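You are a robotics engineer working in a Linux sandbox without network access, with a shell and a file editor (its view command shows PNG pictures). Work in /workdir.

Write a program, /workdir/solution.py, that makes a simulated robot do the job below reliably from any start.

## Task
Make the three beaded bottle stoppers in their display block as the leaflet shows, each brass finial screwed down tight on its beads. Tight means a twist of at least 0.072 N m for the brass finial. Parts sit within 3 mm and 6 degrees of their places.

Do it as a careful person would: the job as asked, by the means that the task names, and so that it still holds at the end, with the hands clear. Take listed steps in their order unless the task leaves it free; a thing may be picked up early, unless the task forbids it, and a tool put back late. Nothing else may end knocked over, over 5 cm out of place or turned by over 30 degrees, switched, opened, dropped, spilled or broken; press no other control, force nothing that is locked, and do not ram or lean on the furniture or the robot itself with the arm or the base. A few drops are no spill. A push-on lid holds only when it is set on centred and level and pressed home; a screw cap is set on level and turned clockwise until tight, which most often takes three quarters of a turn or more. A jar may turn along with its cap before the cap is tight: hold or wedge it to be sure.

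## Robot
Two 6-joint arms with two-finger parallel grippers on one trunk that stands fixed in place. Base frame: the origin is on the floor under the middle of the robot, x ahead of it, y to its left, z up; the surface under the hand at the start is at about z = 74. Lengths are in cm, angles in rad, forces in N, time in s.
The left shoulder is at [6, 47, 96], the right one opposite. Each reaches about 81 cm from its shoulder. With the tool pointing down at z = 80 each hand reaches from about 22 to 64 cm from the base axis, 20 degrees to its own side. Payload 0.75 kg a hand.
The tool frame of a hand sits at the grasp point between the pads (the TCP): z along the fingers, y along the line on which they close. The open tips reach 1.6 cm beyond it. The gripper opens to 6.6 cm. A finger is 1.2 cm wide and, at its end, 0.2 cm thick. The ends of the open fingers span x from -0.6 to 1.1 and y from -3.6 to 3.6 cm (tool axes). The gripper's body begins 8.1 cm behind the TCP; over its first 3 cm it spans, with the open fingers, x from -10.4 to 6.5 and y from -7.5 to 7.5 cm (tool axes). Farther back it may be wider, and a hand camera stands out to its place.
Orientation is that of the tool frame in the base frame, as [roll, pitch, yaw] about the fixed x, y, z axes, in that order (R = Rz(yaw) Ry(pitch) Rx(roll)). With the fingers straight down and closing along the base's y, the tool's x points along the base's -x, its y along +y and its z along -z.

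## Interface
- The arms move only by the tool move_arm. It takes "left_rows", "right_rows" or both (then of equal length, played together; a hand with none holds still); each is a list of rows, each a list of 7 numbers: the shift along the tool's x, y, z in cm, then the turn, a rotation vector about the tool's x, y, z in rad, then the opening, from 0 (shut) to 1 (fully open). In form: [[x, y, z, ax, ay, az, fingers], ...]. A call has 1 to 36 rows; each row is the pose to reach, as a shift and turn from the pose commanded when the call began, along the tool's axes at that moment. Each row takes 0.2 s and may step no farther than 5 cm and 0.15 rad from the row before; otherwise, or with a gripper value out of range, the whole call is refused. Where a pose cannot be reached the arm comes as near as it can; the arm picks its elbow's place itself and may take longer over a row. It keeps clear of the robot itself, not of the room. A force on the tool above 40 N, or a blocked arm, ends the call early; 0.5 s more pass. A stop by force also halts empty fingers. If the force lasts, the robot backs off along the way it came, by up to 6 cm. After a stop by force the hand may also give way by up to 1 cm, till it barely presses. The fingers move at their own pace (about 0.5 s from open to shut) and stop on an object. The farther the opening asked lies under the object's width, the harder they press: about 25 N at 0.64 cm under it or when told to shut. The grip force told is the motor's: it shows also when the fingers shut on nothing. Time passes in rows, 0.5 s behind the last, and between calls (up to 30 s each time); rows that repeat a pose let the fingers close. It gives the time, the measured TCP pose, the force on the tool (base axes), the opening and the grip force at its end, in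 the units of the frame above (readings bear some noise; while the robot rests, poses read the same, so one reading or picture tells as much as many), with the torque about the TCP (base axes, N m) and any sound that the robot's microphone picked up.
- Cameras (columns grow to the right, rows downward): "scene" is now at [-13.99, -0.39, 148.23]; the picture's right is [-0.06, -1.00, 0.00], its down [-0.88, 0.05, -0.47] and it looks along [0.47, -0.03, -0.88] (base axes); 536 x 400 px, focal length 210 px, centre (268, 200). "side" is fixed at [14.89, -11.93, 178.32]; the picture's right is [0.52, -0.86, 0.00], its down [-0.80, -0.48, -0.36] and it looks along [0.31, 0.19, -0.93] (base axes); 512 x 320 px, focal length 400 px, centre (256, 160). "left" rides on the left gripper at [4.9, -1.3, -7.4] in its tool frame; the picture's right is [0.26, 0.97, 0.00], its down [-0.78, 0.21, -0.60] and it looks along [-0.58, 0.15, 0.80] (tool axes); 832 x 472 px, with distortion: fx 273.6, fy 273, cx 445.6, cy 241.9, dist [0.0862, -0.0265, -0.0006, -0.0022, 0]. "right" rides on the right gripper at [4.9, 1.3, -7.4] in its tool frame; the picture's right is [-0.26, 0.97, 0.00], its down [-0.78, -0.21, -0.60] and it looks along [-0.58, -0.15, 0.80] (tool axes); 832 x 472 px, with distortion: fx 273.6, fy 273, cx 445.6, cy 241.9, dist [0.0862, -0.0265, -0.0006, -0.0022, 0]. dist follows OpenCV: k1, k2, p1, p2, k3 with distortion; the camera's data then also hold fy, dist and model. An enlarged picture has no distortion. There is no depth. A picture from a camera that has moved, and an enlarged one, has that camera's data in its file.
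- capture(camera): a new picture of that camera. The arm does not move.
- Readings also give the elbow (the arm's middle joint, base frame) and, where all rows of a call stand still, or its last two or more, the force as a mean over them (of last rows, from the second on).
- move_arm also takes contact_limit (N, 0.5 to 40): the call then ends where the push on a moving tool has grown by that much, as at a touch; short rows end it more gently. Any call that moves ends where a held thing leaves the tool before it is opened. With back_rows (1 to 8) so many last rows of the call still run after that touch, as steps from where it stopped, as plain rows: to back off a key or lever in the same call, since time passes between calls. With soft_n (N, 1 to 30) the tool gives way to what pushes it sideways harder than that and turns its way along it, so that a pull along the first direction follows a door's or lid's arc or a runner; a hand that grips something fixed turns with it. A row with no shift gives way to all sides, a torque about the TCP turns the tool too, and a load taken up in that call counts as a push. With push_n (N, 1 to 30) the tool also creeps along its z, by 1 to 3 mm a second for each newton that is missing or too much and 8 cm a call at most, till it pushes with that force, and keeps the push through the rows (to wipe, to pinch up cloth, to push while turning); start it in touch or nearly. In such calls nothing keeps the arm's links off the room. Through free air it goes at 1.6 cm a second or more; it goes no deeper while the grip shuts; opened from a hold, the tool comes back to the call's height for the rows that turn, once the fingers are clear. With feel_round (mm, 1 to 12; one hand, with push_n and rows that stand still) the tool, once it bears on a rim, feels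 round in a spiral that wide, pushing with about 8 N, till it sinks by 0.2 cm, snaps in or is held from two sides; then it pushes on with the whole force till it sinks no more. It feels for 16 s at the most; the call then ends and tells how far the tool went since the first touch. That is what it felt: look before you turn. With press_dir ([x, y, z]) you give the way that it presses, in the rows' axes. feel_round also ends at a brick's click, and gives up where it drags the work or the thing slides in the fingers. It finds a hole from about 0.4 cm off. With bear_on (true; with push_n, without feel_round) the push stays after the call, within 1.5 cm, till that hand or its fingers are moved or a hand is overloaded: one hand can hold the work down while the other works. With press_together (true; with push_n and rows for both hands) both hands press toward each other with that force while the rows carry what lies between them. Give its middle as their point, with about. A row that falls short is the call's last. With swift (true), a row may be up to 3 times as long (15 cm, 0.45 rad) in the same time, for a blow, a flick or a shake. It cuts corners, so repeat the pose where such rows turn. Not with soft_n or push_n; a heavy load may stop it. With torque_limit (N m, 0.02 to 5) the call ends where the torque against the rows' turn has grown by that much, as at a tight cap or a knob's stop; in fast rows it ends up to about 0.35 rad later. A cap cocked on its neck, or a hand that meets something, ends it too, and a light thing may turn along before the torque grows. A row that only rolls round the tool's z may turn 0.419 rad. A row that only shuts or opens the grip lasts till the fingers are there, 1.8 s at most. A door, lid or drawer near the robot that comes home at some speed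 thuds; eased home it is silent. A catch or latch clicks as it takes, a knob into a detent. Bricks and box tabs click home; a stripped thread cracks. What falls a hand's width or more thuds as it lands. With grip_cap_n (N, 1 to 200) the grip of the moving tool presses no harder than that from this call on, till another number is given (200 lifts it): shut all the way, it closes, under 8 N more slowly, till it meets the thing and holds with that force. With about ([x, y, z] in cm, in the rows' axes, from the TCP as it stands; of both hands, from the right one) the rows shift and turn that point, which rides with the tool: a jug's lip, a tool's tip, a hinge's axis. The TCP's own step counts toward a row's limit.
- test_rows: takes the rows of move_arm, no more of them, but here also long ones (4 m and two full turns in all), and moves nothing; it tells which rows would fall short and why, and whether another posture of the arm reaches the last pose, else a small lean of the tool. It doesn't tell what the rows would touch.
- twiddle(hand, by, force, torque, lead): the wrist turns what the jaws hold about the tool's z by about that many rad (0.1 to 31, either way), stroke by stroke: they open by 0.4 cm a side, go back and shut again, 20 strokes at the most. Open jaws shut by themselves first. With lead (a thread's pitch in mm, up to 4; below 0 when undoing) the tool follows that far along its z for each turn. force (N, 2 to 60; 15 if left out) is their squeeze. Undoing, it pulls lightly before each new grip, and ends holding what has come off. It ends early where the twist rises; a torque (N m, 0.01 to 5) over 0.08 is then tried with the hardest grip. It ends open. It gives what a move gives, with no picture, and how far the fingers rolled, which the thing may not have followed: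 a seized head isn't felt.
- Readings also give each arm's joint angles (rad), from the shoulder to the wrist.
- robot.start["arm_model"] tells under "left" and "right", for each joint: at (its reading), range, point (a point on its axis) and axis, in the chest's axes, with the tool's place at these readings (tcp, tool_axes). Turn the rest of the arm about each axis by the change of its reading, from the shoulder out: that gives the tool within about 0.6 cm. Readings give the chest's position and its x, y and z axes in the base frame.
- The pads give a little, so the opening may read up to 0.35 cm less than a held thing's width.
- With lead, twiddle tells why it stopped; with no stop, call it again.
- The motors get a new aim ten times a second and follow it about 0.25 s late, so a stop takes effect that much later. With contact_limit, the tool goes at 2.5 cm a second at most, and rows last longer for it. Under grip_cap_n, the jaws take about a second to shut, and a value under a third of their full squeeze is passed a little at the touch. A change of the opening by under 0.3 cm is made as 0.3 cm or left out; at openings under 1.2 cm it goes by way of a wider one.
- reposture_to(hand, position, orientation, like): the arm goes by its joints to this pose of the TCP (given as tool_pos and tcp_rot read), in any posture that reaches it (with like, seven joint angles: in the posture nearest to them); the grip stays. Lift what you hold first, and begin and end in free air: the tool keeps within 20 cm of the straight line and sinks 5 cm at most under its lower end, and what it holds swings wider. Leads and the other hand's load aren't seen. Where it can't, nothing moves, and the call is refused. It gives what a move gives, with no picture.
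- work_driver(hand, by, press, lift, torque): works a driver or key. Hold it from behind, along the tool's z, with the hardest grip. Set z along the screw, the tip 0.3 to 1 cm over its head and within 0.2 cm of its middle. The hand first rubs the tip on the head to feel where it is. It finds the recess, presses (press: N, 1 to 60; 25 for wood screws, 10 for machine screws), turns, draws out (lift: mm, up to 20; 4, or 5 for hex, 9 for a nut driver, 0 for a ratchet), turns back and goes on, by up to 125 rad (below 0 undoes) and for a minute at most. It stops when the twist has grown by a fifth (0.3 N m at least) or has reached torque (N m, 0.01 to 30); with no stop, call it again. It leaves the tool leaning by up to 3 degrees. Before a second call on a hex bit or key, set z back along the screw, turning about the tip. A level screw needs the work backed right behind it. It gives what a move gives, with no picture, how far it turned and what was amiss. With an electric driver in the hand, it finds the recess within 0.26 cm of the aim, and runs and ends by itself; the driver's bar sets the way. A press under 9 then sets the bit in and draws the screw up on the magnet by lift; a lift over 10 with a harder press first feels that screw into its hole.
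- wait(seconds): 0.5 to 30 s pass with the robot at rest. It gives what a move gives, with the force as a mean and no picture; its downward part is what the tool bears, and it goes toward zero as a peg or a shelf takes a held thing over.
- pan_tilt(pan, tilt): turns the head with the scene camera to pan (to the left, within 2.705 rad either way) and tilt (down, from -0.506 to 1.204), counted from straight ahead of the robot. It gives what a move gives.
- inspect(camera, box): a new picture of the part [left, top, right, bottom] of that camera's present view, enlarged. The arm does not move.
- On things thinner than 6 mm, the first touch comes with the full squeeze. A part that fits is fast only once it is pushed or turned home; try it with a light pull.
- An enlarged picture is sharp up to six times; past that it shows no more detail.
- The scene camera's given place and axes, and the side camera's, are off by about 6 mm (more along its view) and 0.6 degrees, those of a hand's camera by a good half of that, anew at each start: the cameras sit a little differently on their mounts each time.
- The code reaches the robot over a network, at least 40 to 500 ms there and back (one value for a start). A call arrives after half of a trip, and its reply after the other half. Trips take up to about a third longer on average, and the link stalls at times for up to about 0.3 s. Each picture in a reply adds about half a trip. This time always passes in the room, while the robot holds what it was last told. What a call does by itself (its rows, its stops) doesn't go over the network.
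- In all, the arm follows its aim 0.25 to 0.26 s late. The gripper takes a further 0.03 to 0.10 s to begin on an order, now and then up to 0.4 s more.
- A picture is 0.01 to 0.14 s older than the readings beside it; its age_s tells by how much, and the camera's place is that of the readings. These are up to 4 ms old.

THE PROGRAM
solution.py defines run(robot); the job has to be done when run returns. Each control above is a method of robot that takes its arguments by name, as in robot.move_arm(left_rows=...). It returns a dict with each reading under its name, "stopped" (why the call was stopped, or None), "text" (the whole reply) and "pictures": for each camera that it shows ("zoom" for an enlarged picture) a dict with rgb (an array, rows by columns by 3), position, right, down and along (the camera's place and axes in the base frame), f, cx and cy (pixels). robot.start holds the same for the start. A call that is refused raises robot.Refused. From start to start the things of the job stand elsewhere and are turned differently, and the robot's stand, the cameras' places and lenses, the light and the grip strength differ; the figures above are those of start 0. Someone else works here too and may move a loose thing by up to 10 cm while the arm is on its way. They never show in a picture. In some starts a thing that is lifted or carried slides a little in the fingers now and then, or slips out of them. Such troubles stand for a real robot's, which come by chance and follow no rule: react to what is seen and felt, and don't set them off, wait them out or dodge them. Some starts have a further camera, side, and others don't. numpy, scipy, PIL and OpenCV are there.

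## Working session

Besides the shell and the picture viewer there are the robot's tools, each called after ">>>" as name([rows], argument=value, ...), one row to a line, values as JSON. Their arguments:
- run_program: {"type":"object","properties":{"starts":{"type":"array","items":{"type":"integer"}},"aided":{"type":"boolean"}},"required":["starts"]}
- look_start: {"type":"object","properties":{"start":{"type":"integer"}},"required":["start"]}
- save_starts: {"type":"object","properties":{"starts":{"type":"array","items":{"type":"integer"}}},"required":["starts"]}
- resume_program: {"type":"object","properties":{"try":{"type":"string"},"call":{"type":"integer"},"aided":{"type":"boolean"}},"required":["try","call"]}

Start 0 reads:
clock: 0.0
left_tool_pos: [35.77, 21.64, 106.68]
left_tcp_rot: [3.131, -0.01, 3.14]
left_force: [-0.7, -0.4, 0.3]
left_wrist_torque: [0.0, -0.03, 0.06]
left_opening: 6.6
left_finger_force: 0.1
left_joint angles: [0.707, 0.119, 0.0, 1.4, 0.0, 1.637, 0.703]
left_elbow: [13.19, 40.92, 125.11]
right_tool_pos: [26.83, -10.62, 107.84]
right_tcp_rot: [-3.129, -0.009, -3.135]
right_force: [-0.9, 0.6, 0.4]
right_wrist_torque: [0.0, 0.02, -0.01]
right_opening: 6.6
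right_finger_force: 0.0
right_joint angles: [1.051, 0.223, 0.0, 1.216, 0.002, 1.716, 1.044]
right_elbow: [12.21, -36.21, 123.89]
chest position: [0.01, 0.0, 96.02]
chest axes: [[1.0, 0.0004, 0.0], [-0.0004, 1.0, 0.0], [0.0, 0.0, 1.0]]
head pan, tilt: [-0.056, 1.08]
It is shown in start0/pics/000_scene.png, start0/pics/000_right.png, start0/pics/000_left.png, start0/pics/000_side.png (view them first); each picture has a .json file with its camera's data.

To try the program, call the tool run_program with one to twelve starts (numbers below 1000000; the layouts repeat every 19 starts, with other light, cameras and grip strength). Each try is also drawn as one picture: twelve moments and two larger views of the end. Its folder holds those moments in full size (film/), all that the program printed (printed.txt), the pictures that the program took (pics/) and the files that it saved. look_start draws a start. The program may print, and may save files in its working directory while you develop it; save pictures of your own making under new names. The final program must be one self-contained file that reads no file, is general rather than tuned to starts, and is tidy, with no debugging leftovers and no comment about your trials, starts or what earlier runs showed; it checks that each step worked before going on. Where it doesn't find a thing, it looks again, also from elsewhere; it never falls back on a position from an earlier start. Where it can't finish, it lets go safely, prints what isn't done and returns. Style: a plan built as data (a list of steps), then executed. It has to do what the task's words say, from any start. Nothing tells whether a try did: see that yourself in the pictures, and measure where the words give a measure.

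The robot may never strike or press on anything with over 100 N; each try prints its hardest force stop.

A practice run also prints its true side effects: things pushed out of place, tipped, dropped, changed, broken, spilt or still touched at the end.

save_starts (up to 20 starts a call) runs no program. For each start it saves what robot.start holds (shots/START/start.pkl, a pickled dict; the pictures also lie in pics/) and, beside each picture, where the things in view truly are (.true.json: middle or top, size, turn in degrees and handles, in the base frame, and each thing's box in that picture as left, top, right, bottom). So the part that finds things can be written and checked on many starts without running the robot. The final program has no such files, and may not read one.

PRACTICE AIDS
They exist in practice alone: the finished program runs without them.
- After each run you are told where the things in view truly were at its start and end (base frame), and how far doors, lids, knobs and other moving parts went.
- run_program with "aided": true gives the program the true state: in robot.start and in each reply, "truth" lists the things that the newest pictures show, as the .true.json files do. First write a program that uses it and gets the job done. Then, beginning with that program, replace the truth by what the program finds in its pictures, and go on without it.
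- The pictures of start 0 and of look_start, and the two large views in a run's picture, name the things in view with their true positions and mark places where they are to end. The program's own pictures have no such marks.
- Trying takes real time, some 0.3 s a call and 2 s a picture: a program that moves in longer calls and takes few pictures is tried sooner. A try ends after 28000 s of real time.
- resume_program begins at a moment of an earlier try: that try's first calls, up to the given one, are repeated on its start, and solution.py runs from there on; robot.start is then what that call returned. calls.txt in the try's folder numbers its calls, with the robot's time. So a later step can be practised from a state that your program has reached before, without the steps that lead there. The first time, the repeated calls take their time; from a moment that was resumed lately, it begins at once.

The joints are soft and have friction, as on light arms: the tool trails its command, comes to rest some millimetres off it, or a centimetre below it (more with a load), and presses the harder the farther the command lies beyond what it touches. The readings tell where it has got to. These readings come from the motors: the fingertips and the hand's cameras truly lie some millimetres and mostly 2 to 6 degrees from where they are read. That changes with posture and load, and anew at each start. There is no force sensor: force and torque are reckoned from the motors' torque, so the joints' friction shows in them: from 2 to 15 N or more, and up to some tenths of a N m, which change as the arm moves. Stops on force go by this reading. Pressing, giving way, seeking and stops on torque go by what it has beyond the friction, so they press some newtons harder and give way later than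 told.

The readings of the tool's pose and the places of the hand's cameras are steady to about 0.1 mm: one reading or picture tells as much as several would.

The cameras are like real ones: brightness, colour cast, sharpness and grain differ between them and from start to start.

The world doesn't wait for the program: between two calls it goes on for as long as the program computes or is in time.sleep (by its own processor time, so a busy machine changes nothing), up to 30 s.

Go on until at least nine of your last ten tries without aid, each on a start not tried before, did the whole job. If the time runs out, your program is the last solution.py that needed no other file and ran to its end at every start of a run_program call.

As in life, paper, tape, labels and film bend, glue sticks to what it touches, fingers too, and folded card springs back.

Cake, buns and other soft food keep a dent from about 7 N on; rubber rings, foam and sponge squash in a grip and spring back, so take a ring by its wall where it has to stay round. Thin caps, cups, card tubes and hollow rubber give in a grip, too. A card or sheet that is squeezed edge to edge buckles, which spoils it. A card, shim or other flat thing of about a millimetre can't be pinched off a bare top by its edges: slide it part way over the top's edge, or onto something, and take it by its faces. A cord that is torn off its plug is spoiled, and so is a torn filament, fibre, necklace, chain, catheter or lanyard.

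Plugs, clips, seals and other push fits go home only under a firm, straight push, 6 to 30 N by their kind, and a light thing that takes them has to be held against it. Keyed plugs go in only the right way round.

```bash
cd /workdir; ls -laR . | head -100; nproc; free -g; python3 -V; pip list 2>/dev/null
```

```text
.:
total 16
drwxr-xr-x  4 agent agent 4096 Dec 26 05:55 .
drwxr-xr-x 22 root  root  4096 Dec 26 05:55 ..
drwxr-xr-x  2 agent agent 4096 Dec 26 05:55 pics
drwxr-xr-x  3 agent agent 4096 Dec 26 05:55 start0

./pics:
total 8
drwxr-xr-x 2 agent agent 4096 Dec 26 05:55 .
drwxr-xr-x 4 agent agent 4096 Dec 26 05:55 ..

./start0:
total 12
drwxr-xr-x 3 agent agent 4096 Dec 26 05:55 .
drwxr-xr-x 4 agent agent 4096 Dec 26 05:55 ..
drwxr-xr-x 2 agent agent 4096 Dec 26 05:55 pics

./start0/pics:
total 1720
drwxr-xr-x 2 agent agent   4096 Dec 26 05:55 .
drwxr-xr-x 3 agent agent   4096 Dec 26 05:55 ..
-rw-r--r-- 1 agent agent    275 Jan  1  1970 000_left.json
-rw-r--r-- 1 agent agent 574171 Jan  1  1970 000_left.png
-rw-r--r-- 1 agent agent    278 Jan  1  1970 000_right.json
-rw-r--r-- 1 agent agent 589248 Jan  1  1970 000_right.png
-rw-r--r-- 1 agent agent    197 Jan  1  1970 000_scene.json
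-rw-r--r-- 1 agent agent 278833 Jan  1  1970 000_scene.png
-rw-r--r-- 1 agent agent    196 Jan  1  1970 000_side.json
-rw-r--r-- 1 agent agent 283665 Jan  1  1970 000_side.png
2
               total        used        free      shared  buff/cache   available
Mem:               3           0           3           0           0           3
Swap:              0           0           0
Python 3.13.15
```

View /workdir/start0/pics/000_scene.png

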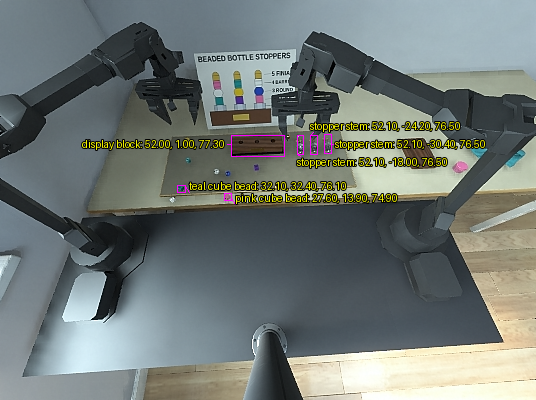

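View /workdir/start0/pics/000_right.png

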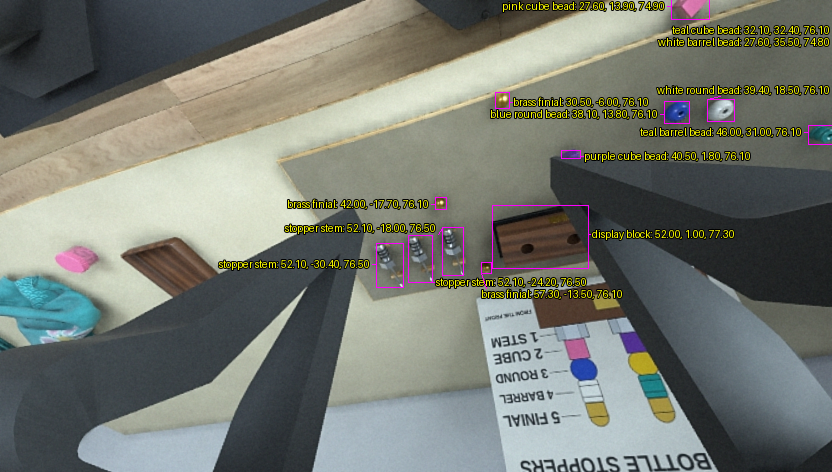

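View /workdir/start0/pics/000_left.png

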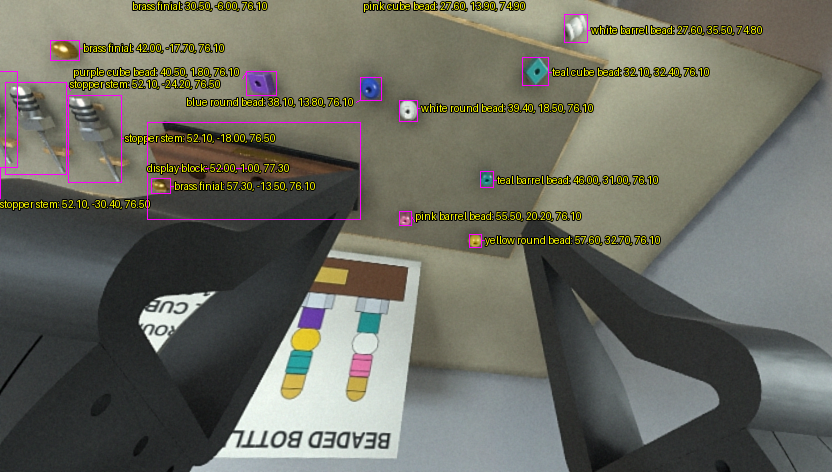

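View /workdir/start0/pics/000_side.png

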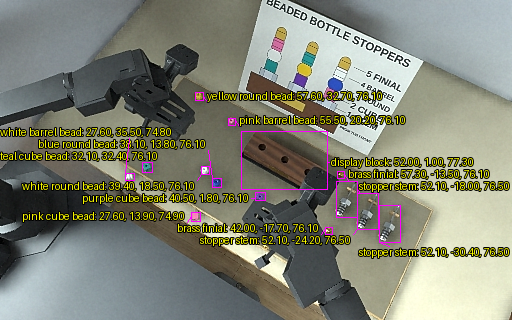

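>>> save_starts(starts=[0,1,2,3,4,5,6,7,8,9,10,11,12,13,14,15,16,17,18])

```text
shots/0: start.pkl, pics/000_scene.true.json, pics/000_right.true.json, pics/000_left.true.json, pics/000_side.true.json
shots/1: start.pkl, pics/000_scene.true.json, pics/000_right.true.json, pics/000_left.true.json, pics/000_side.true.json
shots/2: start.pkl, pics/000_scene.true.json, pics/000_right.true.json, pics/000_left.true.json, pics/000_side.true.json
shots/3: start.pkl, pics/000_scene.true.json, pics/000_right.true.json, pics/000_left.true.json, pics/000_side.true.json
shots/4: start.pkl, pics/000_scene.true.json, pics/000_right.true.json, pics/000_left.true.json, pics/000_side.true.json
shots/5: start.pkl, pics/000_scene.true.json, pics/000_right.true.json, pics/000_left.true.json, pics/000_side.true.json
shots/6: start.pkl, pics/000_scene.true.json, pics/000_right.true.json, pics/000_left.true.json, pics/000_side.true.json
shots/7: start.pkl, pics/000_scene.true.json, pics/000_right.true.json, pics/000_left.true.json, pics/000_side.true.json
shots/8: start.pkl, pics/000_scene.true.json, pics/000_right.true.json, pics/000_left.true.json, pics/000_side.true.json
shots/9: start.pkl, pics/000_scene.true.json, pics/000_right.true.json, pics/000_left.true.json, pics/000_side.true.json
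shots/10: start.pkl, pics/000_scene.true.json, pics/000_right.true.json, pics/000_left.true.json, pics/000_side.true.json
shots/11: start.pkl, pics/000_scene.true.json, pics/000_right.true.json, pics/000_left.true.json, pics/000_side.true.json
shots/12: start.pkl, pics/000_scene.true.json, pics/000_right.true.json, pics/000_left.true.json, pics/000_side.true.json
shots/13: start.pkl, pics/000_scene.true.json, pics/000_right.true.json, pics/000_left.true.json, pics/000_side.true.json
shots/14: start.pkl, pics/000_scene.true.json, pics/000_right.true.json, pics/000_left.true.json, pics/000_side.true.json
shots/15: start.pkl, pics/000_scene.true.json, pics/000_right.true.json, pics/000_left.true.json, pics/000_side.true.json
shots/16: start.pkl, pics/000_scene.true.json, pics/000_right.true.json, pics/000_left.true.json, pics/000_side.true.json
shots/17: start.pkl, pics/000_scene.true.json, pics/000_right.true.json, pics/000_left.true.json, pics/000_side.true.json
shots/18: start.pkl, pics/000_scene.true.json, pics/000_right.true.json, pics/000_left.true.json, pics/000_side.true.json
```

```bash
cd /workdir; cat start0/pics/*.json; python3 -c "
import numpy, scipy, PIL, cv2
print(numpy.__version__, scipy.__version__, PIL.__version__, cv2.__version__)"; python3 -c "import matplotlib" ; python3 -c "import torch"; python3 -c "import sklearn"; which gcc g++ cc
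```

```text
{"position": [31.02, 20.25, 114.13], "right": [-0.2547, 0.9669, 0.0116], "down": [0.7822, 0.199, 0.5904], "along": [0.5685, 0.1594, -0.8071], "f": 273.6, "cx": 445.6, "cy": 241.9, "fy": 273.0, "dist": [0.0862, -0.0265, -0.0006, -0.0022, 0], "model": "radial", "age_s": 0.029}{"position": [22.02, -9.19, 115.21], "right": [0.2494, 0.9683, -0.0144], "down": [0.7819, -0.1926, 0.5928], "along": [0.5713, -0.1591, -0.8052], "f": 273.6, "cx": 445.6, "cy": 241.9, "fy": 273.0, "dist": [0.0862, -0.0265, -0.0006, -0.0022, 0], "model": "radial", "age_s": 0.028}{"position": [-13.99, -0.39, 148.23], "right": [-0.0557, -0.9984, 0.0], "down": [-0.8806, 0.0491, -0.4712], "along": [0.4705, -0.0262, -0.882], "f": 210.5, "cx": 268.0, "cy": 200.0, "age_s": 0.034}{"position": [14.89, -11.93, 178.32], "right": [0.5153, -0.857, 0.0], "down": [-0.7988, -0.4803, -0.3623], "along": [0.3105, 0.1867, -0.9321], "f": 400.5, "cx": 256.0, "cy": 160.0, "age_s": 0.023}2.3.5 1.16.1 12.3.0 4.12.0Traceback (most recent call last):
  File "<string>", line 1, in <module>
    import matplotlib
ModuleNotFoundError: No module named 'matplotlib'
Traceback (most recent call last):
  File "<string>", line 1, in <module>
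    import torch
ModuleNotFoundError: No module named 'torch'
Traceback (most recent call last):
  File "<string>", line 1, in <module>
    import sklearn
ModuleNotFoundError: No module named 'sklearn'
which: no gcc in (/usr/local/sbin:/usr/local/bin:/usr/sbin:/usr/bin:/sbin:/bin)
which: no g++ in (/usr/local/sbin:/usr/local/bin:/usr/sbin:/usr/bin:/sbin:/bin)
which: no cc in (/usr/local/sbin:/usr/local/bin:/usr/sbin:/usr/bin:/sbin:/bin)
```

```bash
cd /workdir; ls shots/0 shots/0/pics; cat shots/0/pics/000_left.true.json; echo; python3 -c "
import pickle
d=pickle.load(open('shots/0/start.pkl','rb'))
for k,v in d.items():
    if k=='pictures':
        for c,p in v.items(): print(c,{a:(b if a!='rgb' else b.shape) for a,b in p.items()})
    else: print(k,':',v)
"
```

```text
shots/0:
pics
start.pkl

shots/0/pics:
000_left.json
000_left.png
000_left.true.json
000_right.json
000_right.png
000_right.true.json
000_scene.json
000_scene.png
000_scene.true.json
000_side.json
000_side.png
000_side.true.json
{"time_s": 0.0, "things": [{"name": "stopper stem", "centre": [52.1, -18.0, 76.5], "size": [3.0, 2.6, 10.7], "yaw": -90.0, "tilt": 90, "foot_top_z": [75.2, 77.8], "box": [68, 95, 121, 182]}, {"name": "teal cube bead", "centre": [32.1, 32.4, 76.1], "size": [1.9, 1.9, 1.8], "yaw": 151.0, "tilt": 0, "foot_top_z": [75.2, 77.0], "box": [522, 57, 548, 85]}, {"name": "white round bead", "centre": [39.4, 18.5, 76.1], "size": [2.3, 2.3, 1.8], "yaw": -56.0, "tilt": 0, "foot_top_z": [75.2, 77.0], "box": [399, 100, 417, 121]}, {"name": "pink barrel bead", "centre": [55.5, 20.2, 76.1], "size": [1.8, 1.8, 1.8], "yaw": 124.0, "tilt": 0, "foot_top_z": [75.2, 77.0], "box": [399, 211, 411, 225]}, {"name": "stopper stem", "centre": [52.1, -24.2, 76.5], "size": [3.0, 2.6, 10.7], "yaw": -90.0, "tilt":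 90, "foot_top_z": [75.2, 77.8], "box": [5, 82, 66, 174]}, {"name": "purple cube bead", "centre": [40.5, 1.8, 76.1], "size": [1.9, 1.9, 1.8], "yaw": -173.0, "tilt": 0, "foot_top_z": [75.2, 77.0], "box": [246, 71, 276, 95]}, {"name": "yellow round bead", "centre": [57.6, 32.7, 76.1], "size": [2.3, 2.3, 1.8], "yaw": 2.0, "tilt": 0, "foot_top_z": [75.2, 77.0], "box": [469, 234, 481, 247]}, {"name": "teal barrel bead", "centre": [46.0, 31.0, 76.1], "size": [1.8, 1.8, 1.8], "yaw": 95.0, "tilt": 0, "foot_top_z": [75.2, 77.0], "box": [480, 171, 493, 187]}, {"name": "stopper stem", "centre": [52.1, -30.4, 76.5], "size": [3.0, 2.6, 10.7], "yaw": -90.0, "tilt": 90, "foot_top_z": [75.2, 77.8], "box": [-43, 71, 17, 167]}, {"name": "pink cube bead", "centre": [27.6, 13.9, 74.9], "size": [1.9, 1.9, 1.8], "yaw": -50.0, "tilt": 90, "foot_top_z": [74.0, 75.9], "box": [363, -55, 392, -17]}, {"name": "blue round bead", "centre": [38.1, 13.8, 76.1], "size": [2.3, 2.3, 1.8], "yaw": 145.0, "tilt": 0, "foot_top_z": [75.2, 77.0], "box": [360, 77, 381, 100]}, {"name": "white barrel bead", "centre": [27.6, 35.5, 74.8], "size": [1.8, 1.8, 1.8], "yaw": 45.0, "tilt": 90, "foot_top_z": [73.7, 76.0], "box": [564, 14, 587, 42]}, {"name": "brass finial", "centre": [42.0, -17.7, 76.1], "size": [1.6, 1.6, 1.7], "yaw": -150.0, "tilt": 0, "foot_top_z": [75.2, 76.9], "box": [50, 40, 79, 60]}, {"name": "brass finial", "centre": [30.5, -6.0, 76.1], "size": [1.6, 1.6, 1.7], "yaw": 142.0, "tilt": 0, "foot_top_z": [75.2, 76.9], "box": [132, -78, 164, -50]}, {"name": "brass finial", "centre": [57.3, -13.5, 76.1], "size": [1.6, 1.6, 1.7], "yaw": 31.0, "tilt": 0, "foot_top_z": [75.2, 76.9], "box": [151, 178, 170, 193]}, {"name": "display block", "centre": [52.0, 1.0, 77.3], "size": [23.2, 8.0, 4.2], "yaw": -90.0, "tilt":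 0, "foot_top_z": [75.2, 79.4], "box": [147, 122, 360, 219]}]}
stopped : None
text : clock: 0.0
left_tool_pos: [35.77, 21.64, 106.68]
left_tcp_rot: [3.131, -0.01, 3.14]
left_force: [-0.7, -0.4, 0.3]
left_wrist_torque: [0.0, -0.03, 0.06]
left_opening: 6.6
left_finger_force: 0.1
left_joint angles: [0.707, 0.119, 0.0, 1.4, 0.0, 1.637, 0.703]
left_elbow: [13.19, 40.92, 125.11]
right_tool_pos: [26.83, -10.62, 107.84]
right_tcp_rot: [-3.129, -0.009, -3.135]
right_force: [-0.9, 0.6, 0.4]
right_wrist_torque: [0.0, 0.02, -0.01]
right_opening: 6.6
right_finger_force: 0.0
right_joint angles: [1.051, 0.223, 0.0, 1.216, 0.002, 1.716, 1.044]
right_elbow: [12.21, -36.21, 123.89]
chest position: [0.01, 0.0, 96.02]
chest axes: [[1.0, 0.0004, 0.0], [-0.0004, 1.0, 0.0], [0.0, 0.0, 1.0]]
head pan, tilt: [-0.056, 1.08]
clock : 0.0
left_tool_pos : [35.77, 21.64, 106.68]
left_tcp_rot : [3.131, -0.01, 3.14]
left_force : [-0.7, -0.4, 0.3]
left_wrist_torque : [0.0, -0.03, 0.06]
left_opening : 6.6
left_finger_force : 0.1
left_joint angles : [0.707, 0.119, 0.0, 1.4, 0.0, 1.637, 0.703]
left_elbow : [13.19, 40.92, 125.11]
right_tool_pos : [26.83, -10.62, 107.84]
right_tcp_rot : [-3.129, -0.009, -3.135]
right_force : [-0.9, 0.6, 0.4]
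right_wrist_torque : [0.0, 0.02, -0.01]
right_opening : 6.6
right_finger_force : 0.0
right_joint angles : [1.051, 0.223, 0.0, 1.216, 0.002, 1.716, 1.044]
right_elbow : [12.21, -36.21, 123.89]
chest position : [0.01, 0.0, 96.02]
chest axes : [[1.0, 0.0004, 0.0], [-0.0004, 1.0, 0.0], [0.0, 0.0, 1.0]]
head pan, tilt : [-0.056, 1.08]
scene {'position': array([-13.99,  -0.39, 148.23]), 'right': array([-0.0557, -0.9984,  0.    ]), 'down': array([-0.8806,  0.0491, -0.4712]), 'along': array([ 0.4705, -0.0262, -0.882 ]), 'f': 210.5, 'cx': 268.0, 'cy': 200.0, 'age_s': 0.034, 'rgb': (400, 536, 3)}
right {'position': array([ 22.02,  -9.19, 115.21]), 'right': array([ 0.2494,  0.9683, -0.0144]), 'down': array([ 0.7819, -0.1926,  0.5928]), 'along': array([ 0.5713, -0.1591, -0.8052]), 'f': 273.6, 'cx': 445.6, 'cy': 241.9, 'fy': 273.0, 'dist': array([ 0.0862, -0.0265, -0.0006, -0.0022,  0.    ]), 'model': 'radial', 'age_s': 0.028, 'rgb': (472, 832, 3)}
left {'position': array([ 31.02,  20.25, 114.13]), 'right': array([-0.2547,  0.9669,  0.0116]), 'down': array([0.7822, 0.199 , 0.5904]), 'along': array([ 0.5685,  0.1594, -0.8071]), 'f': 273.6, 'cx': 445.6, 'cy': 241.9, 'fy': 273.0, 'dist': array([ 0.0862, -0.0265, -0.0006, -0.0022,  0.    ]), 'model': 'radial', 'age_s': 0.029, 'rgb': (472, 832, 3)}
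side {'position': array([ 14.89, -11.93, 178.32]), 'right': array([ 0.5153, -0.857 ,  0.    ]), 'down': array([-0.7988, -0.4803, -0.3623]), 'along': array([ 0.3105,  0.1867, -0.9321]), 'f': 400.5, 'cx': 256.0, 'cy': 160.0, 'age_s': 0.023, 'rgb': (320, 512, 3)}
arm_model : {'left': {'at': [0.70616, 0.11833, 0.0, 1.40028, -0.00035, 1.63764, 0.70337], 'range': [[-3.05433, 3.05433], [-1.81514, 1.22173], [0.0, 0.0], [0.03491, 3.10669], [-3.05433, 3.05433], [-1.8326, 2.19911], [-3.05433, 3.05433]], 'point': [[6.0, 47.0, -4.81], [6.0, 47.0, 0.0], [6.0, 47.0, 0.0], [13.19, 40.86, 29.09], [28.39, 27.9, 30.13], [35.99, 21.42, 30.65], [35.87, 21.52, 20.17]], 'axis': [[0.0, 0.0, -1.0], [0.649, 0.7608, 0.0], [0.0, 0.0, 0.0], [0.649, 0.7608, 0.0], [-0.7598, 0.6481, -0.052], [0.6489, 0.7608, 0.0004], [0.011, -0.0098, 0.9999]], 'slides': [False, False, False, False, False, False, False], 'tcp': [35.78, 21.62, 10.68], 'tool_axes': [[-0.9999, 0.002, 0.0102], [0.0021, 1.0, 0.0098], [-0.0102, 0.0098, -0.9999]]}, 'right': {'at': [1.04999, 0.22375, 0.0, 1.21719, 0.00175, 1.71496, 1.04336], 'range': [[-3.05433, 3.05433], [-1.81514, 1.22173], [0.0, 0.0], [0.03491, 3.10669], [-3.05433, 3.05433], [-1.8326, 2.19911], [-3.05433, 3.05433]], 'point': [[6.0, -47.0, -4.8], [6.0, -47.0, 0.0], [6.0, -47.0, 0.0], [12.2, -36.19, 27.93], [22.07, -18.99, 30.52], [27.01, -10.38, 31.81], [26.91, -10.51, 21.34]], 'axis': [[0.0, 0.0, 1.0], [-0.8674, 0.4976, 0.0], [0.0, 0.0, 0.0], [-0.8674, 0.4976, 0.0], [0.4934, 0.8601, 0.1293], [-0.8675, 0.4974, 0.0017], [-0.0087, -0.0118, -0.9999]], 'slides': [False, False, False, False, False, False, False], 'tcp': [26.84, -10.62, 11.84], 'tool_axes': [[-1.0, -0.006, 0.008], [-0.0061, 0.9999, -0.0117], [-0.0079, -0.0118, -0.9999]]}}
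```

```bash
cd /workdir; python3 -c "
import json,glob,pickle
for s in range(19):
    T={}
    for f in glob.glob(f'shots/{s}/pics/*.true.json'):
        j=json.load(open(f))
        L=j if isinstance(j,list) else j.get('things',j)
        for t in L:
            t=dict(t); t.pop('box',None)
            T[json.dumps(t)]=t
    d=pickle.load(open(f'shots/{s}/start.pkl','rb'))
    print('=====',s,list(d['pictures']),d['left_tool_pos'],d['right_tool_pos'], d['chest position'])
    for k in sorted(T): print('  ',k)
" | head -150
```

```text
===== 0 ['scene', 'right', 'left', 'side'] [35.77, 21.64, 106.68] [26.83, -10.62, 107.84] [0.01, 0.0, 96.02]
   {"name": "blue round bead", "centre": [38.1, 13.8, 76.1], "size": [2.3, 2.3, 1.8], "yaw": 145.0, "tilt": 0, "foot_top_z": [75.2, 77.0]}
   {"name": "brass finial", "centre": [30.5, -6.0, 76.1], "size": [1.6, 1.6, 1.7], "yaw": 142.0, "tilt": 0, "foot_top_z": [75.2, 76.9]}
   {"name": "brass finial", "centre": [42.0, -17.7, 76.1], "size": [1.6, 1.6, 1.7], "yaw": -150.0, "tilt": 0, "foot_top_z": [75.2, 76.9]}
   {"name": "brass finial", "centre": [57.3, -13.5, 76.1], "size": [1.6, 1.6, 1.7], "yaw": 31.0, "tilt": 0, "foot_top_z": [75.2, 76.9]}
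   {"name": "display block", "centre": [52.0, 1.0, 77.3], "size": [23.2, 8.0, 4.2], "yaw": -90.0, "tilt": 0, "foot_top_z": [75.2, 79.4]}
   {"name": "pink barrel bead", "centre": [55.5, 20.2, 76.1], "size": [1.8, 1.8, 1.8], "yaw": 124.0, "tilt": 0, "foot_top_z": [75.2, 77.0]}
   {"name": "pink cube bead", "centre": [27.6, 13.9, 74.9], "size": [1.9, 1.9, 1.8], "yaw": -50.0, "tilt": 90, "foot_top_z": [74.0, 75.9]}
   {"name": "purple cube bead", "centre": [40.5, 1.8, 76.1], "size": [1.9, 1.9, 1.8], "yaw": -173.0, "tilt": 0, "foot_top_z": [75.2, 77.0]}
   {"name": "stopper stem", "centre": [52.1, -18.0, 76.5], "size": [3.0, 2.6, 10.7], "yaw": -90.0, "tilt": 90, "foot_top_z": [75.2, 77.8]}
   {"name": "stopper stem", "centre": [52.1, -24.2, 76.5], "size": [3.0, 2.6, 10.7], "yaw": -90.0, "tilt": 90, "foot_top_z": [75.2, 77.8]}
   {"name": "stopper stem", "centre": [52.1, -30.4, 76.5], "size": [3.0, 2.6, 10.7], "yaw": -90.0, "tilt": 90, "foot_top_z": [75.2, 77.8]}
   {"name": "teal barrel bead", "centre": [46.0, 31.0, 76.1], "size": [1.8, 1.8, 1.8], "yaw": 95.0, "tilt": 0, "foot_top_z": [75.2, 77.0]}
   {"name": "teal cube bead", "centre": [32.1, 32.4, 76.1], "size": [1.9, 1.9, 1.8], "yaw": 151.0, "tilt": 0, "foot_top_z": [75.2, 77.0]}
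   {"name": "white barrel bead", "centre": [27.6, 35.5, 74.8], "size": [1.8, 1.8, 1.8], "yaw": 45.0, "tilt": 90, "foot_top_z": [73.7, 76.0]}
   {"name": "white round bead", "centre": [39.4, 18.5, 76.1], "size": [2.3, 2.3, 1.8], "yaw": -56.0, "tilt": 0, "foot_top_z": [75.2, 77.0]}
   {"name": "yellow round bead", "centre": [57.6, 32.7, 76.1], "size": [2.3, 2.3, 1.8], "yaw": 2.0, "tilt": 0, "foot_top_z": [75.2, 77.0]}
===== 1 ['scene', 'right', 'left', 'side'] [36.65, 24.92, 106.88] [32.77, -13.06, 102.72] [-0.0, 0.0, 96.0]
   {"name": "blue round bead", "centre": [28.6, 53.3, 75.1], "size": [2.3, 2.3, 1.8], "yaw": 125.0, "tilt": 125, "foot_top_z": [73.3, 76.8]}
   {"name": "brass finial", "centre": [29.6, 12.0, 76.1], "size": [1.6, 1.6, 1.7], "yaw": 93.0, "tilt": 0, "foot_top_z": [75.2, 76.9]}
   {"name": "brass finial", "centre": [41.4, 6.2, 76.1], "size": [1.6, 1.6, 1.7], "yaw": 14.0, "tilt": 0, "foot_top_z": [75.2, 76.9]}
   {"name": "brass finial", "centre": [54.1, -25.9, 76.1], "size": [1.6, 1.6, 1.7], "yaw": 45.0, "tilt": 0, "foot_top_z": [75.2, 76.9]}
   {"name": "display block", "centre": [52.0, 11.0, 77.3], "size": [23.2, 8.0, 4.2], "yaw": -90.0, "tilt": 0, "foot_top_z": [75.2, 79.4]}
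   {"name": "pink barrel bead", "centre": [35.1, 13.1, 76.1], "size": [1.8, 1.8, 1.8], "yaw": -33.0, "tilt": 0, "foot_top_z": [75.2, 77.0]}
   {"name": "pink cube bead", "centre": [60.4, 30.2, 76.1], "size": [1.9, 1.9, 1.8], "yaw": 26.0, "tilt": 0, "foot_top_z": [75.2, 77.0]}
   {"name": "purple cube bead", "centre": [51.5, 27.2, 76.1], "size": [1.9, 1.9, 1.8], "yaw": -86.0, "tilt": 0, "foot_top_z": [75.2, 77.0]}
   {"name": "stopper stem", "centre": [52.1, -14.2, 76.5], "size": [3.0, 2.6, 10.7], "yaw": -90.0, "tilt": 90, "foot_top_z": [75.2, 77.8]}
   {"name": "stopper stem", "centre": [52.1, -20.4, 76.5], "size": [3.0, 2.6, 10.7], "yaw": -90.0, "tilt": 90, "foot_top_z": [75.2, 77.8]}
   {"name": "stopper stem", "centre": [52.1, -8.0, 76.5], "size": [3.0, 2.6, 10.7], "yaw": -90.0, "tilt": 90, "foot_top_z": [75.2, 77.8]}
   {"name": "teal barrel bead", "centre": [48.5, 46.5, 76.1], "size": [1.8, 1.8, 1.8], "yaw": -120.0, "tilt": 0, "foot_top_z": [75.2, 77.0]}
   {"name": "teal cube bead", "centre": [55.6, 47.0, 76.1], "size": [1.9, 1.9, 1.8], "yaw": 34.0, "tilt": 0, "foot_top_z": [75.2, 77.0]}
   {"name": "white barrel bead", "centre": [50.4, 33.8, 76.1], "size": [1.8, 1.8, 1.8], "yaw": 13.0, "tilt": 0, "foot_top_z": [75.2, 77.0]}
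   {"name": "white round bead", "centre": [43.2, 46.3, 76.1], "size": [2.3, 2.3, 1.8], "yaw": -75.0, "tilt": 0, "foot_top_z": [75.2, 77.0]}
   {"name": "yellow round bead", "centre": [59.0, 10.7, 76.1], "size": [2.3, 2.3, 1.8], "yaw": -2.0, "tilt": 0, "foot_top_z": [75.2, 77.0]}
===== 2 ['scene', 'right', 'left', 'side'] [32.29, 14.36, 100.05] [31.97, -14.83, 100.96] [0.0, -0.0, 96.0]
   {"name": "beige project board", "centre": [50.5, -4.0, 75.1], "size": [80.0, 32.0, 2.3], "yaw": -90.0, "tilt": 0, "foot_top_z": [74.0, 76.3]}
   {"name": "blue round bead", "centre": [36.9, 1.7, 76.1], "size": [2.3, 2.3, 1.8], "yaw": -176.0, "tilt": 0, "foot_top_z": [75.2, 77.0]}
   {"name": "brass finial", "centre": [40.4, -12.8, 76.1], "size": [1.6, 1.6, 1.7], "yaw": 122.0, "tilt": 0, "foot_top_z": [75.2, 76.9]}
   {"name": "brass finial", "centre": [53.0, -18.0, 76.1], "size": [1.6, 1.6, 1.7], "yaw": 28.0, "tilt": 0, "foot_top_z": [75.2, 76.9]}
   {"name": "brass finial", "centre": [65.2, -23.7, 76.1], "size": [1.6, 1.6, 1.7], "yaw": 119.0, "tilt": 0, "foot_top_z": [75.2, 76.9]}
   {"name": "pink barrel bead", "centre": [45.2, 31.8, 76.1], "size": [1.8, 1.8, 1.8], "yaw": 47.0, "tilt": 0, "foot_top_z": [75.2, 77.0]}
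   {"name": "pink cube bead", "centre": [37.1, 10.7, 76.1], "size": [1.9, 1.9, 1.8], "yaw": -175.0, "tilt": 0, "foot_top_z": [75.2, 77.0]}
   {"name": "purple cube bead", "centre": [37.0, 31.1, 76.1], "size": [1.9, 1.9, 1.8], "yaw": 137.0, "tilt": 0, "foot_top_z": [75.2, 77.0]}
   {"name": "stopper stem", "centre": [57.1, -23.0, 76.5], "size": [3.0, 2.6, 10.7], "yaw": -90.0, "tilt": 90, "foot_top_z": [75.2, 77.8]}
   {"name": "stopper stem", "centre": [57.1, -29.2, 76.5], "size": [3.0, 2.6, 10.7], "yaw": -90.0, "tilt": 90, "foot_top_z": [75.2, 77.8]}
   {"name": "stopper stem", "centre": [57.1, -35.4, 76.5], "size": [3.0, 2.6, 10.7], "yaw": -90.0, "tilt": 90, "foot_top_z": [75.2, 77.8]}
   {"name": "teal barrel bead", "centre": [55.7, 9.9, 76.1], "size": [1.8, 1.8, 1.8], "yaw": -88.0, "tilt": 0, "foot_top_z": [75.2, 77.0]}
   {"name": "teal cube bead", "centre": [53.9, 28.0, 76.1], "size": [1.9, 1.9, 1.8], "yaw": -34.0, "tilt": 0, "foot_top_z": [75.2, 77.0]}
   {"name": "white barrel bead", "centre": [46.3, -0.4, 76.1], "size": [1.8, 1.8, 1.8], "yaw": 101.0, "tilt": 0, "foot_top_z": [75.2, 77.0]}
   {"name": "white round bead", "centre": [43.3, 4.9, 76.1], "size": [2.3, 2.3, 1.8], "yaw": 66.0, "tilt": 0, "foot_top_z": [75.2, 77.0]}
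   {"name": "yellow round bead", "centre": [37.1, 22.2, 76.1], "size": [2.3, 2.3, 1.8], "yaw": 24.0, "tilt": 0, "foot_top_z": [75.2, 77.0]}
===== 3 ['scene', 'right', 'left', 'side'] [31.49, 16.06, 109.45] [26.75, -10.86, 106.4] [0.01, 0.01, 95.99]
   {"name": "beige project board", "centre": [45.5, 1.0, 75.1], "size": [80.0, 32.0, 2.3], "yaw": -90.0, "tilt": 0, "foot_top_z": [74.0, 76.3]}
   {"name": "blue round bead", "centre": [43.5, 6.4, 76.1], "size": [2.3, 2.3, 1.8], "yaw": -137.0, "tilt": 0, "foot_top_z": [75.2, 77.0]}
   {"name": "brass finial", "centre": [38.3, 7.6, 76.1], "size": [1.6, 1.6, 1.7], "yaw": -130.0, "tilt": 0, "foot_top_z": [75.2, 76.9]}
   {"name": "brass finial", "centre": [41.9, -33.2, 76.1], "size": [1.6, 1.6, 1.7], "yaw": 64.0, "tilt": 0, "foot_top_z": [75.2, 76.9]}
   {"name": "brass finial", "centre": [49.4, -34.6, 76.1], "size": [1.6, 1.6, 1.7], "yaw": -102.0, "tilt": 0, "foot_top_z": [75.2, 76.9]}
   {"name": "pink barrel bead", "centre": [59.9, 5.6, 76.1], "size": [1.8, 1.8, 1.8], "yaw": -135.0, "tilt": 0, "foot_top_z": [75.2, 77.0]}
   {"name": "pink cube bead", "centre": [48.7, 40.1, 76.1], "size": [1.9, 1.9, 1.8], "yaw": 111.0, "tilt": 0, "foot_top_z": [75.2, 77.0]}
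   {"name": "purple cube bead", "centre": [56.7, 26.2, 76.1], "size": [1.9, 1.9, 1.8], "yaw": -86.0, "tilt": 0, "foot_top_z": [75.2, 77.0]}
   {"name": "stopper stem", "centre": [52.1, -18.0, 76.5], "size": [3.0, 2.6, 10.7], "yaw": -90.0, "tilt": 90, "foot_top_z": [75.2, 77.8]}
   {"name": "stopper stem", "centre": [52.1, -24.2, 76.5], "size": [3.0, 2.6, 10.7], "yaw": -90.0, "tilt": 90, "foot_top_z": [75.2, 77.8]}
   {"name": "stopper stem", "centre": [52.1, -30.4, 76.5], "size": [3.0, 2.6, 10.7], "yaw": -90.0, "tilt": 90, "foot_top_z": [75.2, 77.8]}
   {"name": "teal barrel bead", "centre": [38.9, 3.1, 76.1], "size": [1.8, 1.8, 1.8], "yaw": 164.0, "tilt": 0, "foot_top_z": [75.2, 77.0]}
   {"name": "teal cube bead", "centre": [29.6, 3.2, 76.1], "size": [1.9, 1.9, 1.8], "yaw": 7.0, "tilt": 0, "foot_top_z": [75.2, 77.0]}
   {"name": "white barrel bead", "centre": [38.3, -1.0, 76.1], "size": [1.8, 1.8, 1.8], "yaw": -29.0, "tilt": 0, "foot_top_z": [75.2, 77.0]}
   {"name": "white round bead", "centre": [40.8, 12.2, 76.1], "size": [2.3, 2.3, 1.8], "yaw": 173.0, "tilt": 0, "foot_top_z": [75.2, 77.0]}
   {"name": "yellow round bead", "centre": [53.7, 38.1, 76.1], "size": [2.3, 2.3, 1.8], "yaw": -136.0, "tilt": 0, "foot_top_z": [75.2, 77.0]}
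===== 4 ['scene', 'right', 'left', 'side'] [33.52, 11.07, 101.02] [31.38, -16.21, 107.57] [0.0, 0.02, 95.99]
   {"name": "beige project board", "centre": [45.5, -4.0, 75.1], "size": [80.0, 32.0, 2.3], "yaw": -90.0, "tilt": 0, "foot_top_z": [74.0, 76.3]}
   {"name": "blue round bead", "centre": [44.6, 19.5, 76.1], "size": [2.3, 2.3, 1.8], "yaw": 39.0, "tilt": 0, "foot_top_z": [75.2, 77.0]}
   {"name": "brass finial", "centre": [32.8, -33.4, 76.1], "size": [1.6, 1.6, 1.7], "yaw": -172.0, "tilt": 0, "foot_top_z": [75.2, 76.9]}
   {"name": "brass finial", "centre": [34.8, -8.7, 76.1], "size": [1.6, 1.6, 1.7], "yaw": -100.0, "tilt": 0, "foot_top_z": [75.2, 76.9]}
   {"name": "brass finial", "centre": [53.0, -39.1, 76.1], "size": [1.6, 1.6, 1.7], "yaw": 180.0, "tilt": 0, "foot_top_z": [75.2, 76.9]}
   {"name": "pink barrel bead", "centre": [32.9, 12.8, 76.1], "size": [1.8, 1.8, 1.8], "yaw": 70.0, "tilt": 0, "foot_top_z": [75.2, 77.0]}
   {"name": "pink cube bead", "centre": [44.1, 1.9, 76.1], "size": [1.9, 1.9, 1.8], "yaw": -32.0, "tilt": 0, "foot_top_z": [75.2, 77.0]}
   {"name": "purple cube bead", "centre": [47.6, 10.6, 76.1], "size": [1.9, 1.9, 1.8], "yaw": 60.0, "tilt": 0, "foot_top_z": [75.2, 77.0]}
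   {"name": "stopper stem", "centre": [52.1, -23.0, 76.5], "size": [3.0, 2.6, 10.7], "yaw": -90.0, "tilt": 90, "foot_top_z": [75.2, 77.8]}
   {"name": "stopper stem", "centre": [52.1, -29.2, 76.5], "size": [3.0, 2.6, 10.7], "yaw": -90.0, "tilt": 90, "foot_top_z": [75.2, 77.8]}
   {"name": "stopper stem", "centre": [52.1, -35.4, 76.5], "size": [3.0, 2.6, 10.7], "yaw": -90.0, "tilt": 90, "foot_top_z": [75.2, 77.8]}
   {"name": "teal barrel bead", "centre": [38.9, 7.8, 76.1], "size": [1.8, 1.8, 1.8], "yaw": -10.0, "tilt": 0, "foot_top_z": [75.2, 77.0]}
   {"name": "teal cube bead", "centre": [40.7, 33.7, 76.1], "size": [1.9, 1.9, 1.8], "yaw": -94.0, "tilt": 0, "foot_top_z": [75.2, 77.0]}
   {"name": "white barrel bead", "centre": [25.7, -3.5, 74.9], "size": [1.8, 1.8, 1.8], "yaw": -150.0, "tilt": 180, "foot_top_z": [74.0, 75.8]}
   {"name": "white round bead", "centre": [30.8, 39.3, 74.9], "size": [2.3, 2.3, 1.8], "yaw": 24.0, "tilt": 180, "foot_top_z": [74.0, 75.8]}
   {"name": "yellow round bead", "centre": [43.6, 10.6, 76.1], "size": [2.3, 2.3, 1.8], "yaw": -89.0, "tilt": 0, "foot_top_z": [75.2, 77.0]}
===== 5 ['scene', 'right', 'left', 'side'] [27.22, 9.79, 108.12] [31.21, -16.52, 108.28] [0.02, -0.01, 96.0]
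   {"name": "beige project board", "centre": [45.5, 1.0, 75.1], "size": [80.0, 32.0, 2.3], "yaw": -90.0, "tilt": 0, "foot_top_z": [74.0, 76.3]}
   {"name": "blue round bead", "centre": [36.9, 33.6, 76.1], "size": [2.3, 2.3, 1.8], "yaw": 56.0, "tilt": 0, "foot_top_z": [75.2, 77.0]}
   {"name": "brass finial", "centre": [36.9, 5.7, 76.1], "size": [1.6, 1.6, 1.7], "yaw": -1.0, "tilt": 0, "foot_top_z": [75.2, 76.9]}
   {"name": "brass finial", "centre": [45.0, -40.3, 74.9], "size": [1.6, 1.6, 1.7], "yaw": 172.0, "tilt": 0, "foot_top_z": [74.0, 75.7]}
   {"name": "brass finial", "centre": [58.6, -9.6, 76.1], "size": [1.6, 1.6, 1.7], "yaw": 148.0, "tilt": 0, "foot_top_z": [75.2, 76.9]}
   {"name": "pink barrel bead", "centre": [60.1, 11.7, 76.1], "size": [1.8, 1.8, 1.8], "yaw": -32.0, "tilt": 0, "foot_top_z": [75.2, 77.0]}
   {"name": "pink cube bead", "centre": [35.7, 38.3, 76.1], "size": [1.9, 1.9, 1.8], "yaw": 132.0, "tilt": 0, "foot_top_z": [75.2, 77.0]}
   {"name": "purple cube bead", "centre": [57.7, 22.8, 76.1], "size": [1.9, 1.9, 1.8], "yaw": -154.0, "tilt": 0, "foot_top_z": [75.2, 77.0]}
   {"name": "stopper stem", "centre": [52.1, -18.0, 76.5], "size": [3.0, 2.6, 10.7], "yaw": -90.0, "tilt": 90, "foot_top_z": [75.2, 77.8]}
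   {"name": "stopper stem", "centre": [52.1, -24.2, 76.5], "size": [3.0, 2.6, 10.7], "yaw": -90.0, "tilt": 90, "foot_top_z": [75.2, 77.8]}
   {"name": "stopper stem", "centre": [52.1, -30.4, 76.5], "size": [3.0, 2.6, 10.7], "yaw": -90.0, "tilt": 90, "foot_top_z": [75.2, 77.8]}
   {"name": "teal barrel bead", "centre": [47.7, 39.1, 76.1], "size": [1.8, 1.8, 1.8], "yaw": 86.0, "tilt": 0, "foot_top_z": [75.2, 77.0]}
   {"name": "teal cube bead", "centre": [41.1, 42.4, 74.9], "size": [1.9, 1.9, 1.8], "yaw": -87.0, "tilt": 0, "foot_top_z": [74.0, 75.8]}
   {"name": "white barrel bead", "centre": [31.8, 10.9, 76.1], "size": [1.8, 1.8, 1.8], "yaw": -5.0, "tilt": 0, "foot_top_z": [75.2, 77.0]}
   {"name": "white round bead", "centre": [33.7, 18.1, 76.1], "size": [2.3, 2.3, 1.8], "yaw": -61.0, "tilt": 0, "foot_top_z": [75.2, 77.0]}
   {"name": "yellow round bead", "centre": [60.0, 7.4, 76.1], "size": [2.3, 2.3, 1.8], "yaw": -10.0, "tilt": 0, "foot_top_z": [75.2, 77.0]}
===== 6 ['scene', 'right', 'left', 'side'] [25.93, 12.84, 109.76] [33.23, -11.66, 97.75] [-0.02, 0.02, 96.0]
   {"name": "beige project board", "centre": [50.5, -4.0, 75.1], "size": [80.0, 32.0, 2.3], "yaw": -90.0, "tilt": 0, "foot_top_z": [74.0, 76.3]}
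   {"name": "blue round bead", "centre": [59.3, 17.4, 76.1], "size": [2.3, 2.3, 1.8], "yaw": -171.0, "tilt": 0, "foot_top_z": [75.2, 77.0]}
   {"name": "brass finial", "centre": [42.3, -5.3, 76.1], "size": [1.6, 1.6, 1.7], "yaw": -55.0, "tilt": 0, "foot_top_z": [75.2, 76.9]}
   {"name": "display block", "centre": [57.0, -4.0, 77.3], "size": [23.2, 8.0, 4.2], "yaw": -90.0, "tilt": 0, "foot_top_z": [75.2, 79.4]}
   {"name": "pink barrel bead", "centre": [40.8, 12.0, 76.1], "size": [1.8, 1.8, 1.8], "yaw": 144.0, "tilt": 0, "foot_top_z": [75.2, 77.0]}
   {"name": "pink cube bead", "centre": [58.7, 35.5, 76.1], "size": [1.9, 1.9, 1.8], "yaw": -48.0, "tilt": 0, "foot_top_z": [75.2, 77.0]}
   {"name": "purple cube bead", "centre": [32.1, 13.0, 74.9], "size": [1.9, 1.9, 1.8], "yaw": -3.0, "tilt": 90, "foot_top_z": [74.0, 75.9]}
   {"name": "stopper stem", "centre": [57.1, -23.0, 76.5], "size": [3.0, 2.6, 10.7], "yaw": -90.0, "tilt": 90, "foot_top_z": [75.2, 77.8]}
   {"name": "stopper stem", "centre": [57.1, -29.2, 76.5], "size": [3.0, 2.6, 10.7], "yaw": -90.0, "tilt": 90, "foot_top_z": [75.2, 77.8]}
   {"name": "stopper stem", "centre": [57.1, -35.4, 76.5], "size": [3.0, 2.6, 10.7], "yaw": -90.0, "tilt": 90, "foot_top_z": [75.2, 77.8]}
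   {"name": "teal barrel bead", "centre": [56.9, 11.7, 76.1], "size": [1.8, 1.8, 1.8], "yaw": -113.0, "tilt": 0, "foot_top_z": [75.2, 77.0]}
   {"name": "teal cube bead", "centre": [34.9, 35.2, 76.1], "size": [1.9, 1.9, 1.8], "yaw": 120.0, "tilt": 0, "foot_top_z": [75.2, 77.0]}
   {"name": "white barrel bead", "centre": [36.2, 18.1, 76.1], "size": [1.8, 1.8, 1.8], "yaw": 3.0, "tilt": 0, "foot_top_z": [75.2, 77.0]}
   {"name": "white round bead", "centre": [43.3, 24.7, 76.1], "size": [2.3, 2.3, 1.8], "yaw": -171.0, "tilt": 0, "foot_top_z": [75.2, 77.0]}
   {"name": "yellow round bead", "centre": [40.4, -14.4, 76.1], "size": [2.3, 2.3, 1.8], "yaw": -33.0, "tilt": 0, "foot_top_z": [75.2, 77.0]}
===== 7 ['scene', 'right', 'left', 'side'] [33.63, 10.6, 102.73] [26.18, -12.25, 108.87] [-0.01, -0.01, 96.0]
   {"name": "beige project board", "centre": [45.5, 1.0, 75.1], "size": [80.0, 32.0, 2.3], "yaw": -90.0, "tilt": 0, "foot_top_z": [74.0, 76.3]}
   {"name": "blue round bead", "centre": [32.4, 18.3, 76.1], "size": [2.3, 2.3, 1.8], "yaw": -41.0, "tilt": 0, "foot_top_z": [75.2, 77.0]}
   {"name": "brass finial", "centre": [37.3, -33.6, 76.1], "size": [1.6, 1.6, 1.7], "yaw": -33.0, "tilt": 0, "foot_top_z": [75.2, 76.9]}
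   {"name": "brass finial", "centre": [45.7, -37.0, 76.1], "size": [1.6, 1.6, 1.7], "yaw": -104.0, "tilt": 0, "foot_top_z": [75.2, 76.9]}
   {"name": "brass finial", "centre": [60.0, -29.8, 76.1], "size": [1.6, 1.6, 1.7], "yaw": -18.0, "tilt": 0, "foot_top_z": [75.2, 76.9]}
   {"name": "pink barrel bead", "centre": [39.1, 37.5, 76.1], "size": [1.8, 1.8, 1.8], "yaw": 121.0, "tilt": 0, "foot_top_z": [75.2, 77.0]}
   {"name": "pink cube bead", "centre": [53.7, 16.5, 76.1], "size": [1.9, 1.9, 1.8], "yaw": -98.0, "tilt": 0, "foot_top_z": [75.2, 77.0]}
   {"name": "purple cube bead", "centre": [29.6, 3.7, 76.1], "size": [1.9, 1.9, 1.8], "yaw": 143.0, "tilt": 0, "foot_top_z": [75.2, 77.0]}
   {"name": "stopper stem", "centre": [52.1, -18.0, 76.5], "size": [3.0, 2.6, 10.7], "yaw": -90.0, "tilt": 90, "foot_top_z": [75.2, 77.8]}
   {"name": "stopper stem", "centre": [52.1, -24.2, 76.5], "size": [3.0, 2.6, 10.7], "yaw": -90.0, "tilt": 90, "foot_top_z": [75.2, 77.8]}
   {"name": "stopper stem", "centre": [52.1, -30.4, 76.5], "size": [3.0, 2.6, 10.7], "yaw": -90.0, "tilt": 90, "foot_top_z": [75.2, 77.8]}
   {"name": "teal barrel bead", "centre": [51.1, 44.1, 74.8], "size": [1.8, 1.8, 1.8], "yaw": 50.0, "tilt": 90, "foot_top_z": [73.7, 76.0]}
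   {"name": "teal cube bead", "centre": [49.3, 34.1, 76.1], "size": [1.9, 1.9, 1.8], "yaw": -126.0, "tilt": 0, "foot_top_z": [75.2, 77.0]}
   {"name": "white barrel bead", "centre": [59.6, 36.9, 76.1], "size": [1.8, 1.8, 1.8], "yaw": 18.0, "tilt": 0, "foot_top_z": [75.2, 77.0]}
   {"name": "white round bead", "centre": [35.2, 26.3, 76.1], "size": [2.3, 2.3, 1.8], "yaw": -117.0, "tilt": 0, "foot_top_z": [75.2, 77.0]}
   {"name": "yellow round bead", "centre": [35.5, -9.6, 76.1], "size": [2.3, 2.3, 1.8], "yaw": -1.0, "tilt": 0, "foot_top_z": [75.2, 77.0]}
===== 8 ['scene', 'right', 'left', 'side'] [32.76, 13.0, 101.38] [32.73, -12.98, 103.51] [0.02, -0.01, 96.0]
   {"name": "beige project board", "centre": [45.5, 1.0, 75.1], "size": [80.0, 32.0, 2.3], "yaw": -90.0, "tilt": 0, "foot_top_z": [74.0, 76.3]}
   {"name": "blue round bead", "centre": [37.9, 23.6, 76.1], "size": [2.3, 2.3, 1.8], "yaw": -81.0, "tilt": 0, "foot_top_z": [75.2, 77.0]}
   {"name": "brass finial", "centre": [32.7, -23.3, 76.1], "size": [1.6, 1.6, 1.7], "yaw": -163.0, "tilt": 0, "foot_top_z": [75.2, 76.9]}
   {"name": "brass finial", "centre": [40.3, -38.8, 76.1], "size": [1.6, 1.6, 1.7], "yaw": 45.0, "tilt": 0, "foot_top_z": [75.2, 76.9]}
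   {"name": "brass finial", "centre": [43.4, -26.1, 76.1], "size": [1.6, 1.6, 1.7], "yaw": 148.0, "tilt": 0, "foot_top_z": [75.2, 76.9]}
   {"name": "pink barrel bead", "centre": [30.8, 17.3, 76.1], "size": [1.8, 1.8, 1.8], "yaw": -74.0, "tilt": 0, "foot_top_z": [75.2, 77.0]}
   {"name": "pink cube bead", "centre": [60.3, -7.1, 76.1], "size": [1.9, 1.9, 1.8], "yaw": 39.0, "tilt": 0, "foot_top_z": [75.2, 77.0]}
   {"name": "purple cube bead", "centre": [30.1, 32.4, 76.1], "size": [1.9, 1.9, 1.8], "yaw": -54.0, "tilt": 0, "foot_top_z": [75.2, 77.0]}
   {"name": "stopper stem", "centre": [52.1, -18.0, 76.5], "size": [3.0, 2.6, 10.7], "yaw": -90.0, "tilt": 90, "foot_top_z": [75.2, 77.8]}
   {"name": "stopper stem", "centre": [52.1, -24.2, 76.5], "size": [3.0, 2.6, 10.7], "yaw": -90.0, "tilt": 90, "foot_top_z": [75.2, 77.8]}
   {"name": "stopper stem", "centre": [52.1, -30.4, 76.5], "size": [3.0, 2.6, 10.7], "yaw": -90.0, "tilt": 90, "foot_top_z": [75.2, 77.8]}
   {"name": "teal barrel bead", "centre": [27.9, 5.1, 74.8], "size": [1.8, 1.8, 1.8], "yaw": -78.0, "tilt": 90, "foot_top_z": [73.7, 76.0]}
   {"name": "teal cube bead", "centre": [46.8, 18.9, 76.1], "size": [1.9, 1.9, 1.8], "yaw": -130.0, "tilt": 0, "foot_top_z": [75.2, 77.0]}
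   {"name": "white barrel bead", "centre": [48.1, 26.6, 76.1], "size": [1.8, 1.8, 1.8], "yaw": 133.0, "tilt": 0, "foot_top_z": [75.2, 77.0]}Traceback (most recent call last):
  File "<string>", line 13, in <module>
    for k in sorted(T): print('  ',k)
                        ~~~~~^^^^^^^^
BrokenPipeError: [Errno 32] Broken pipe
```

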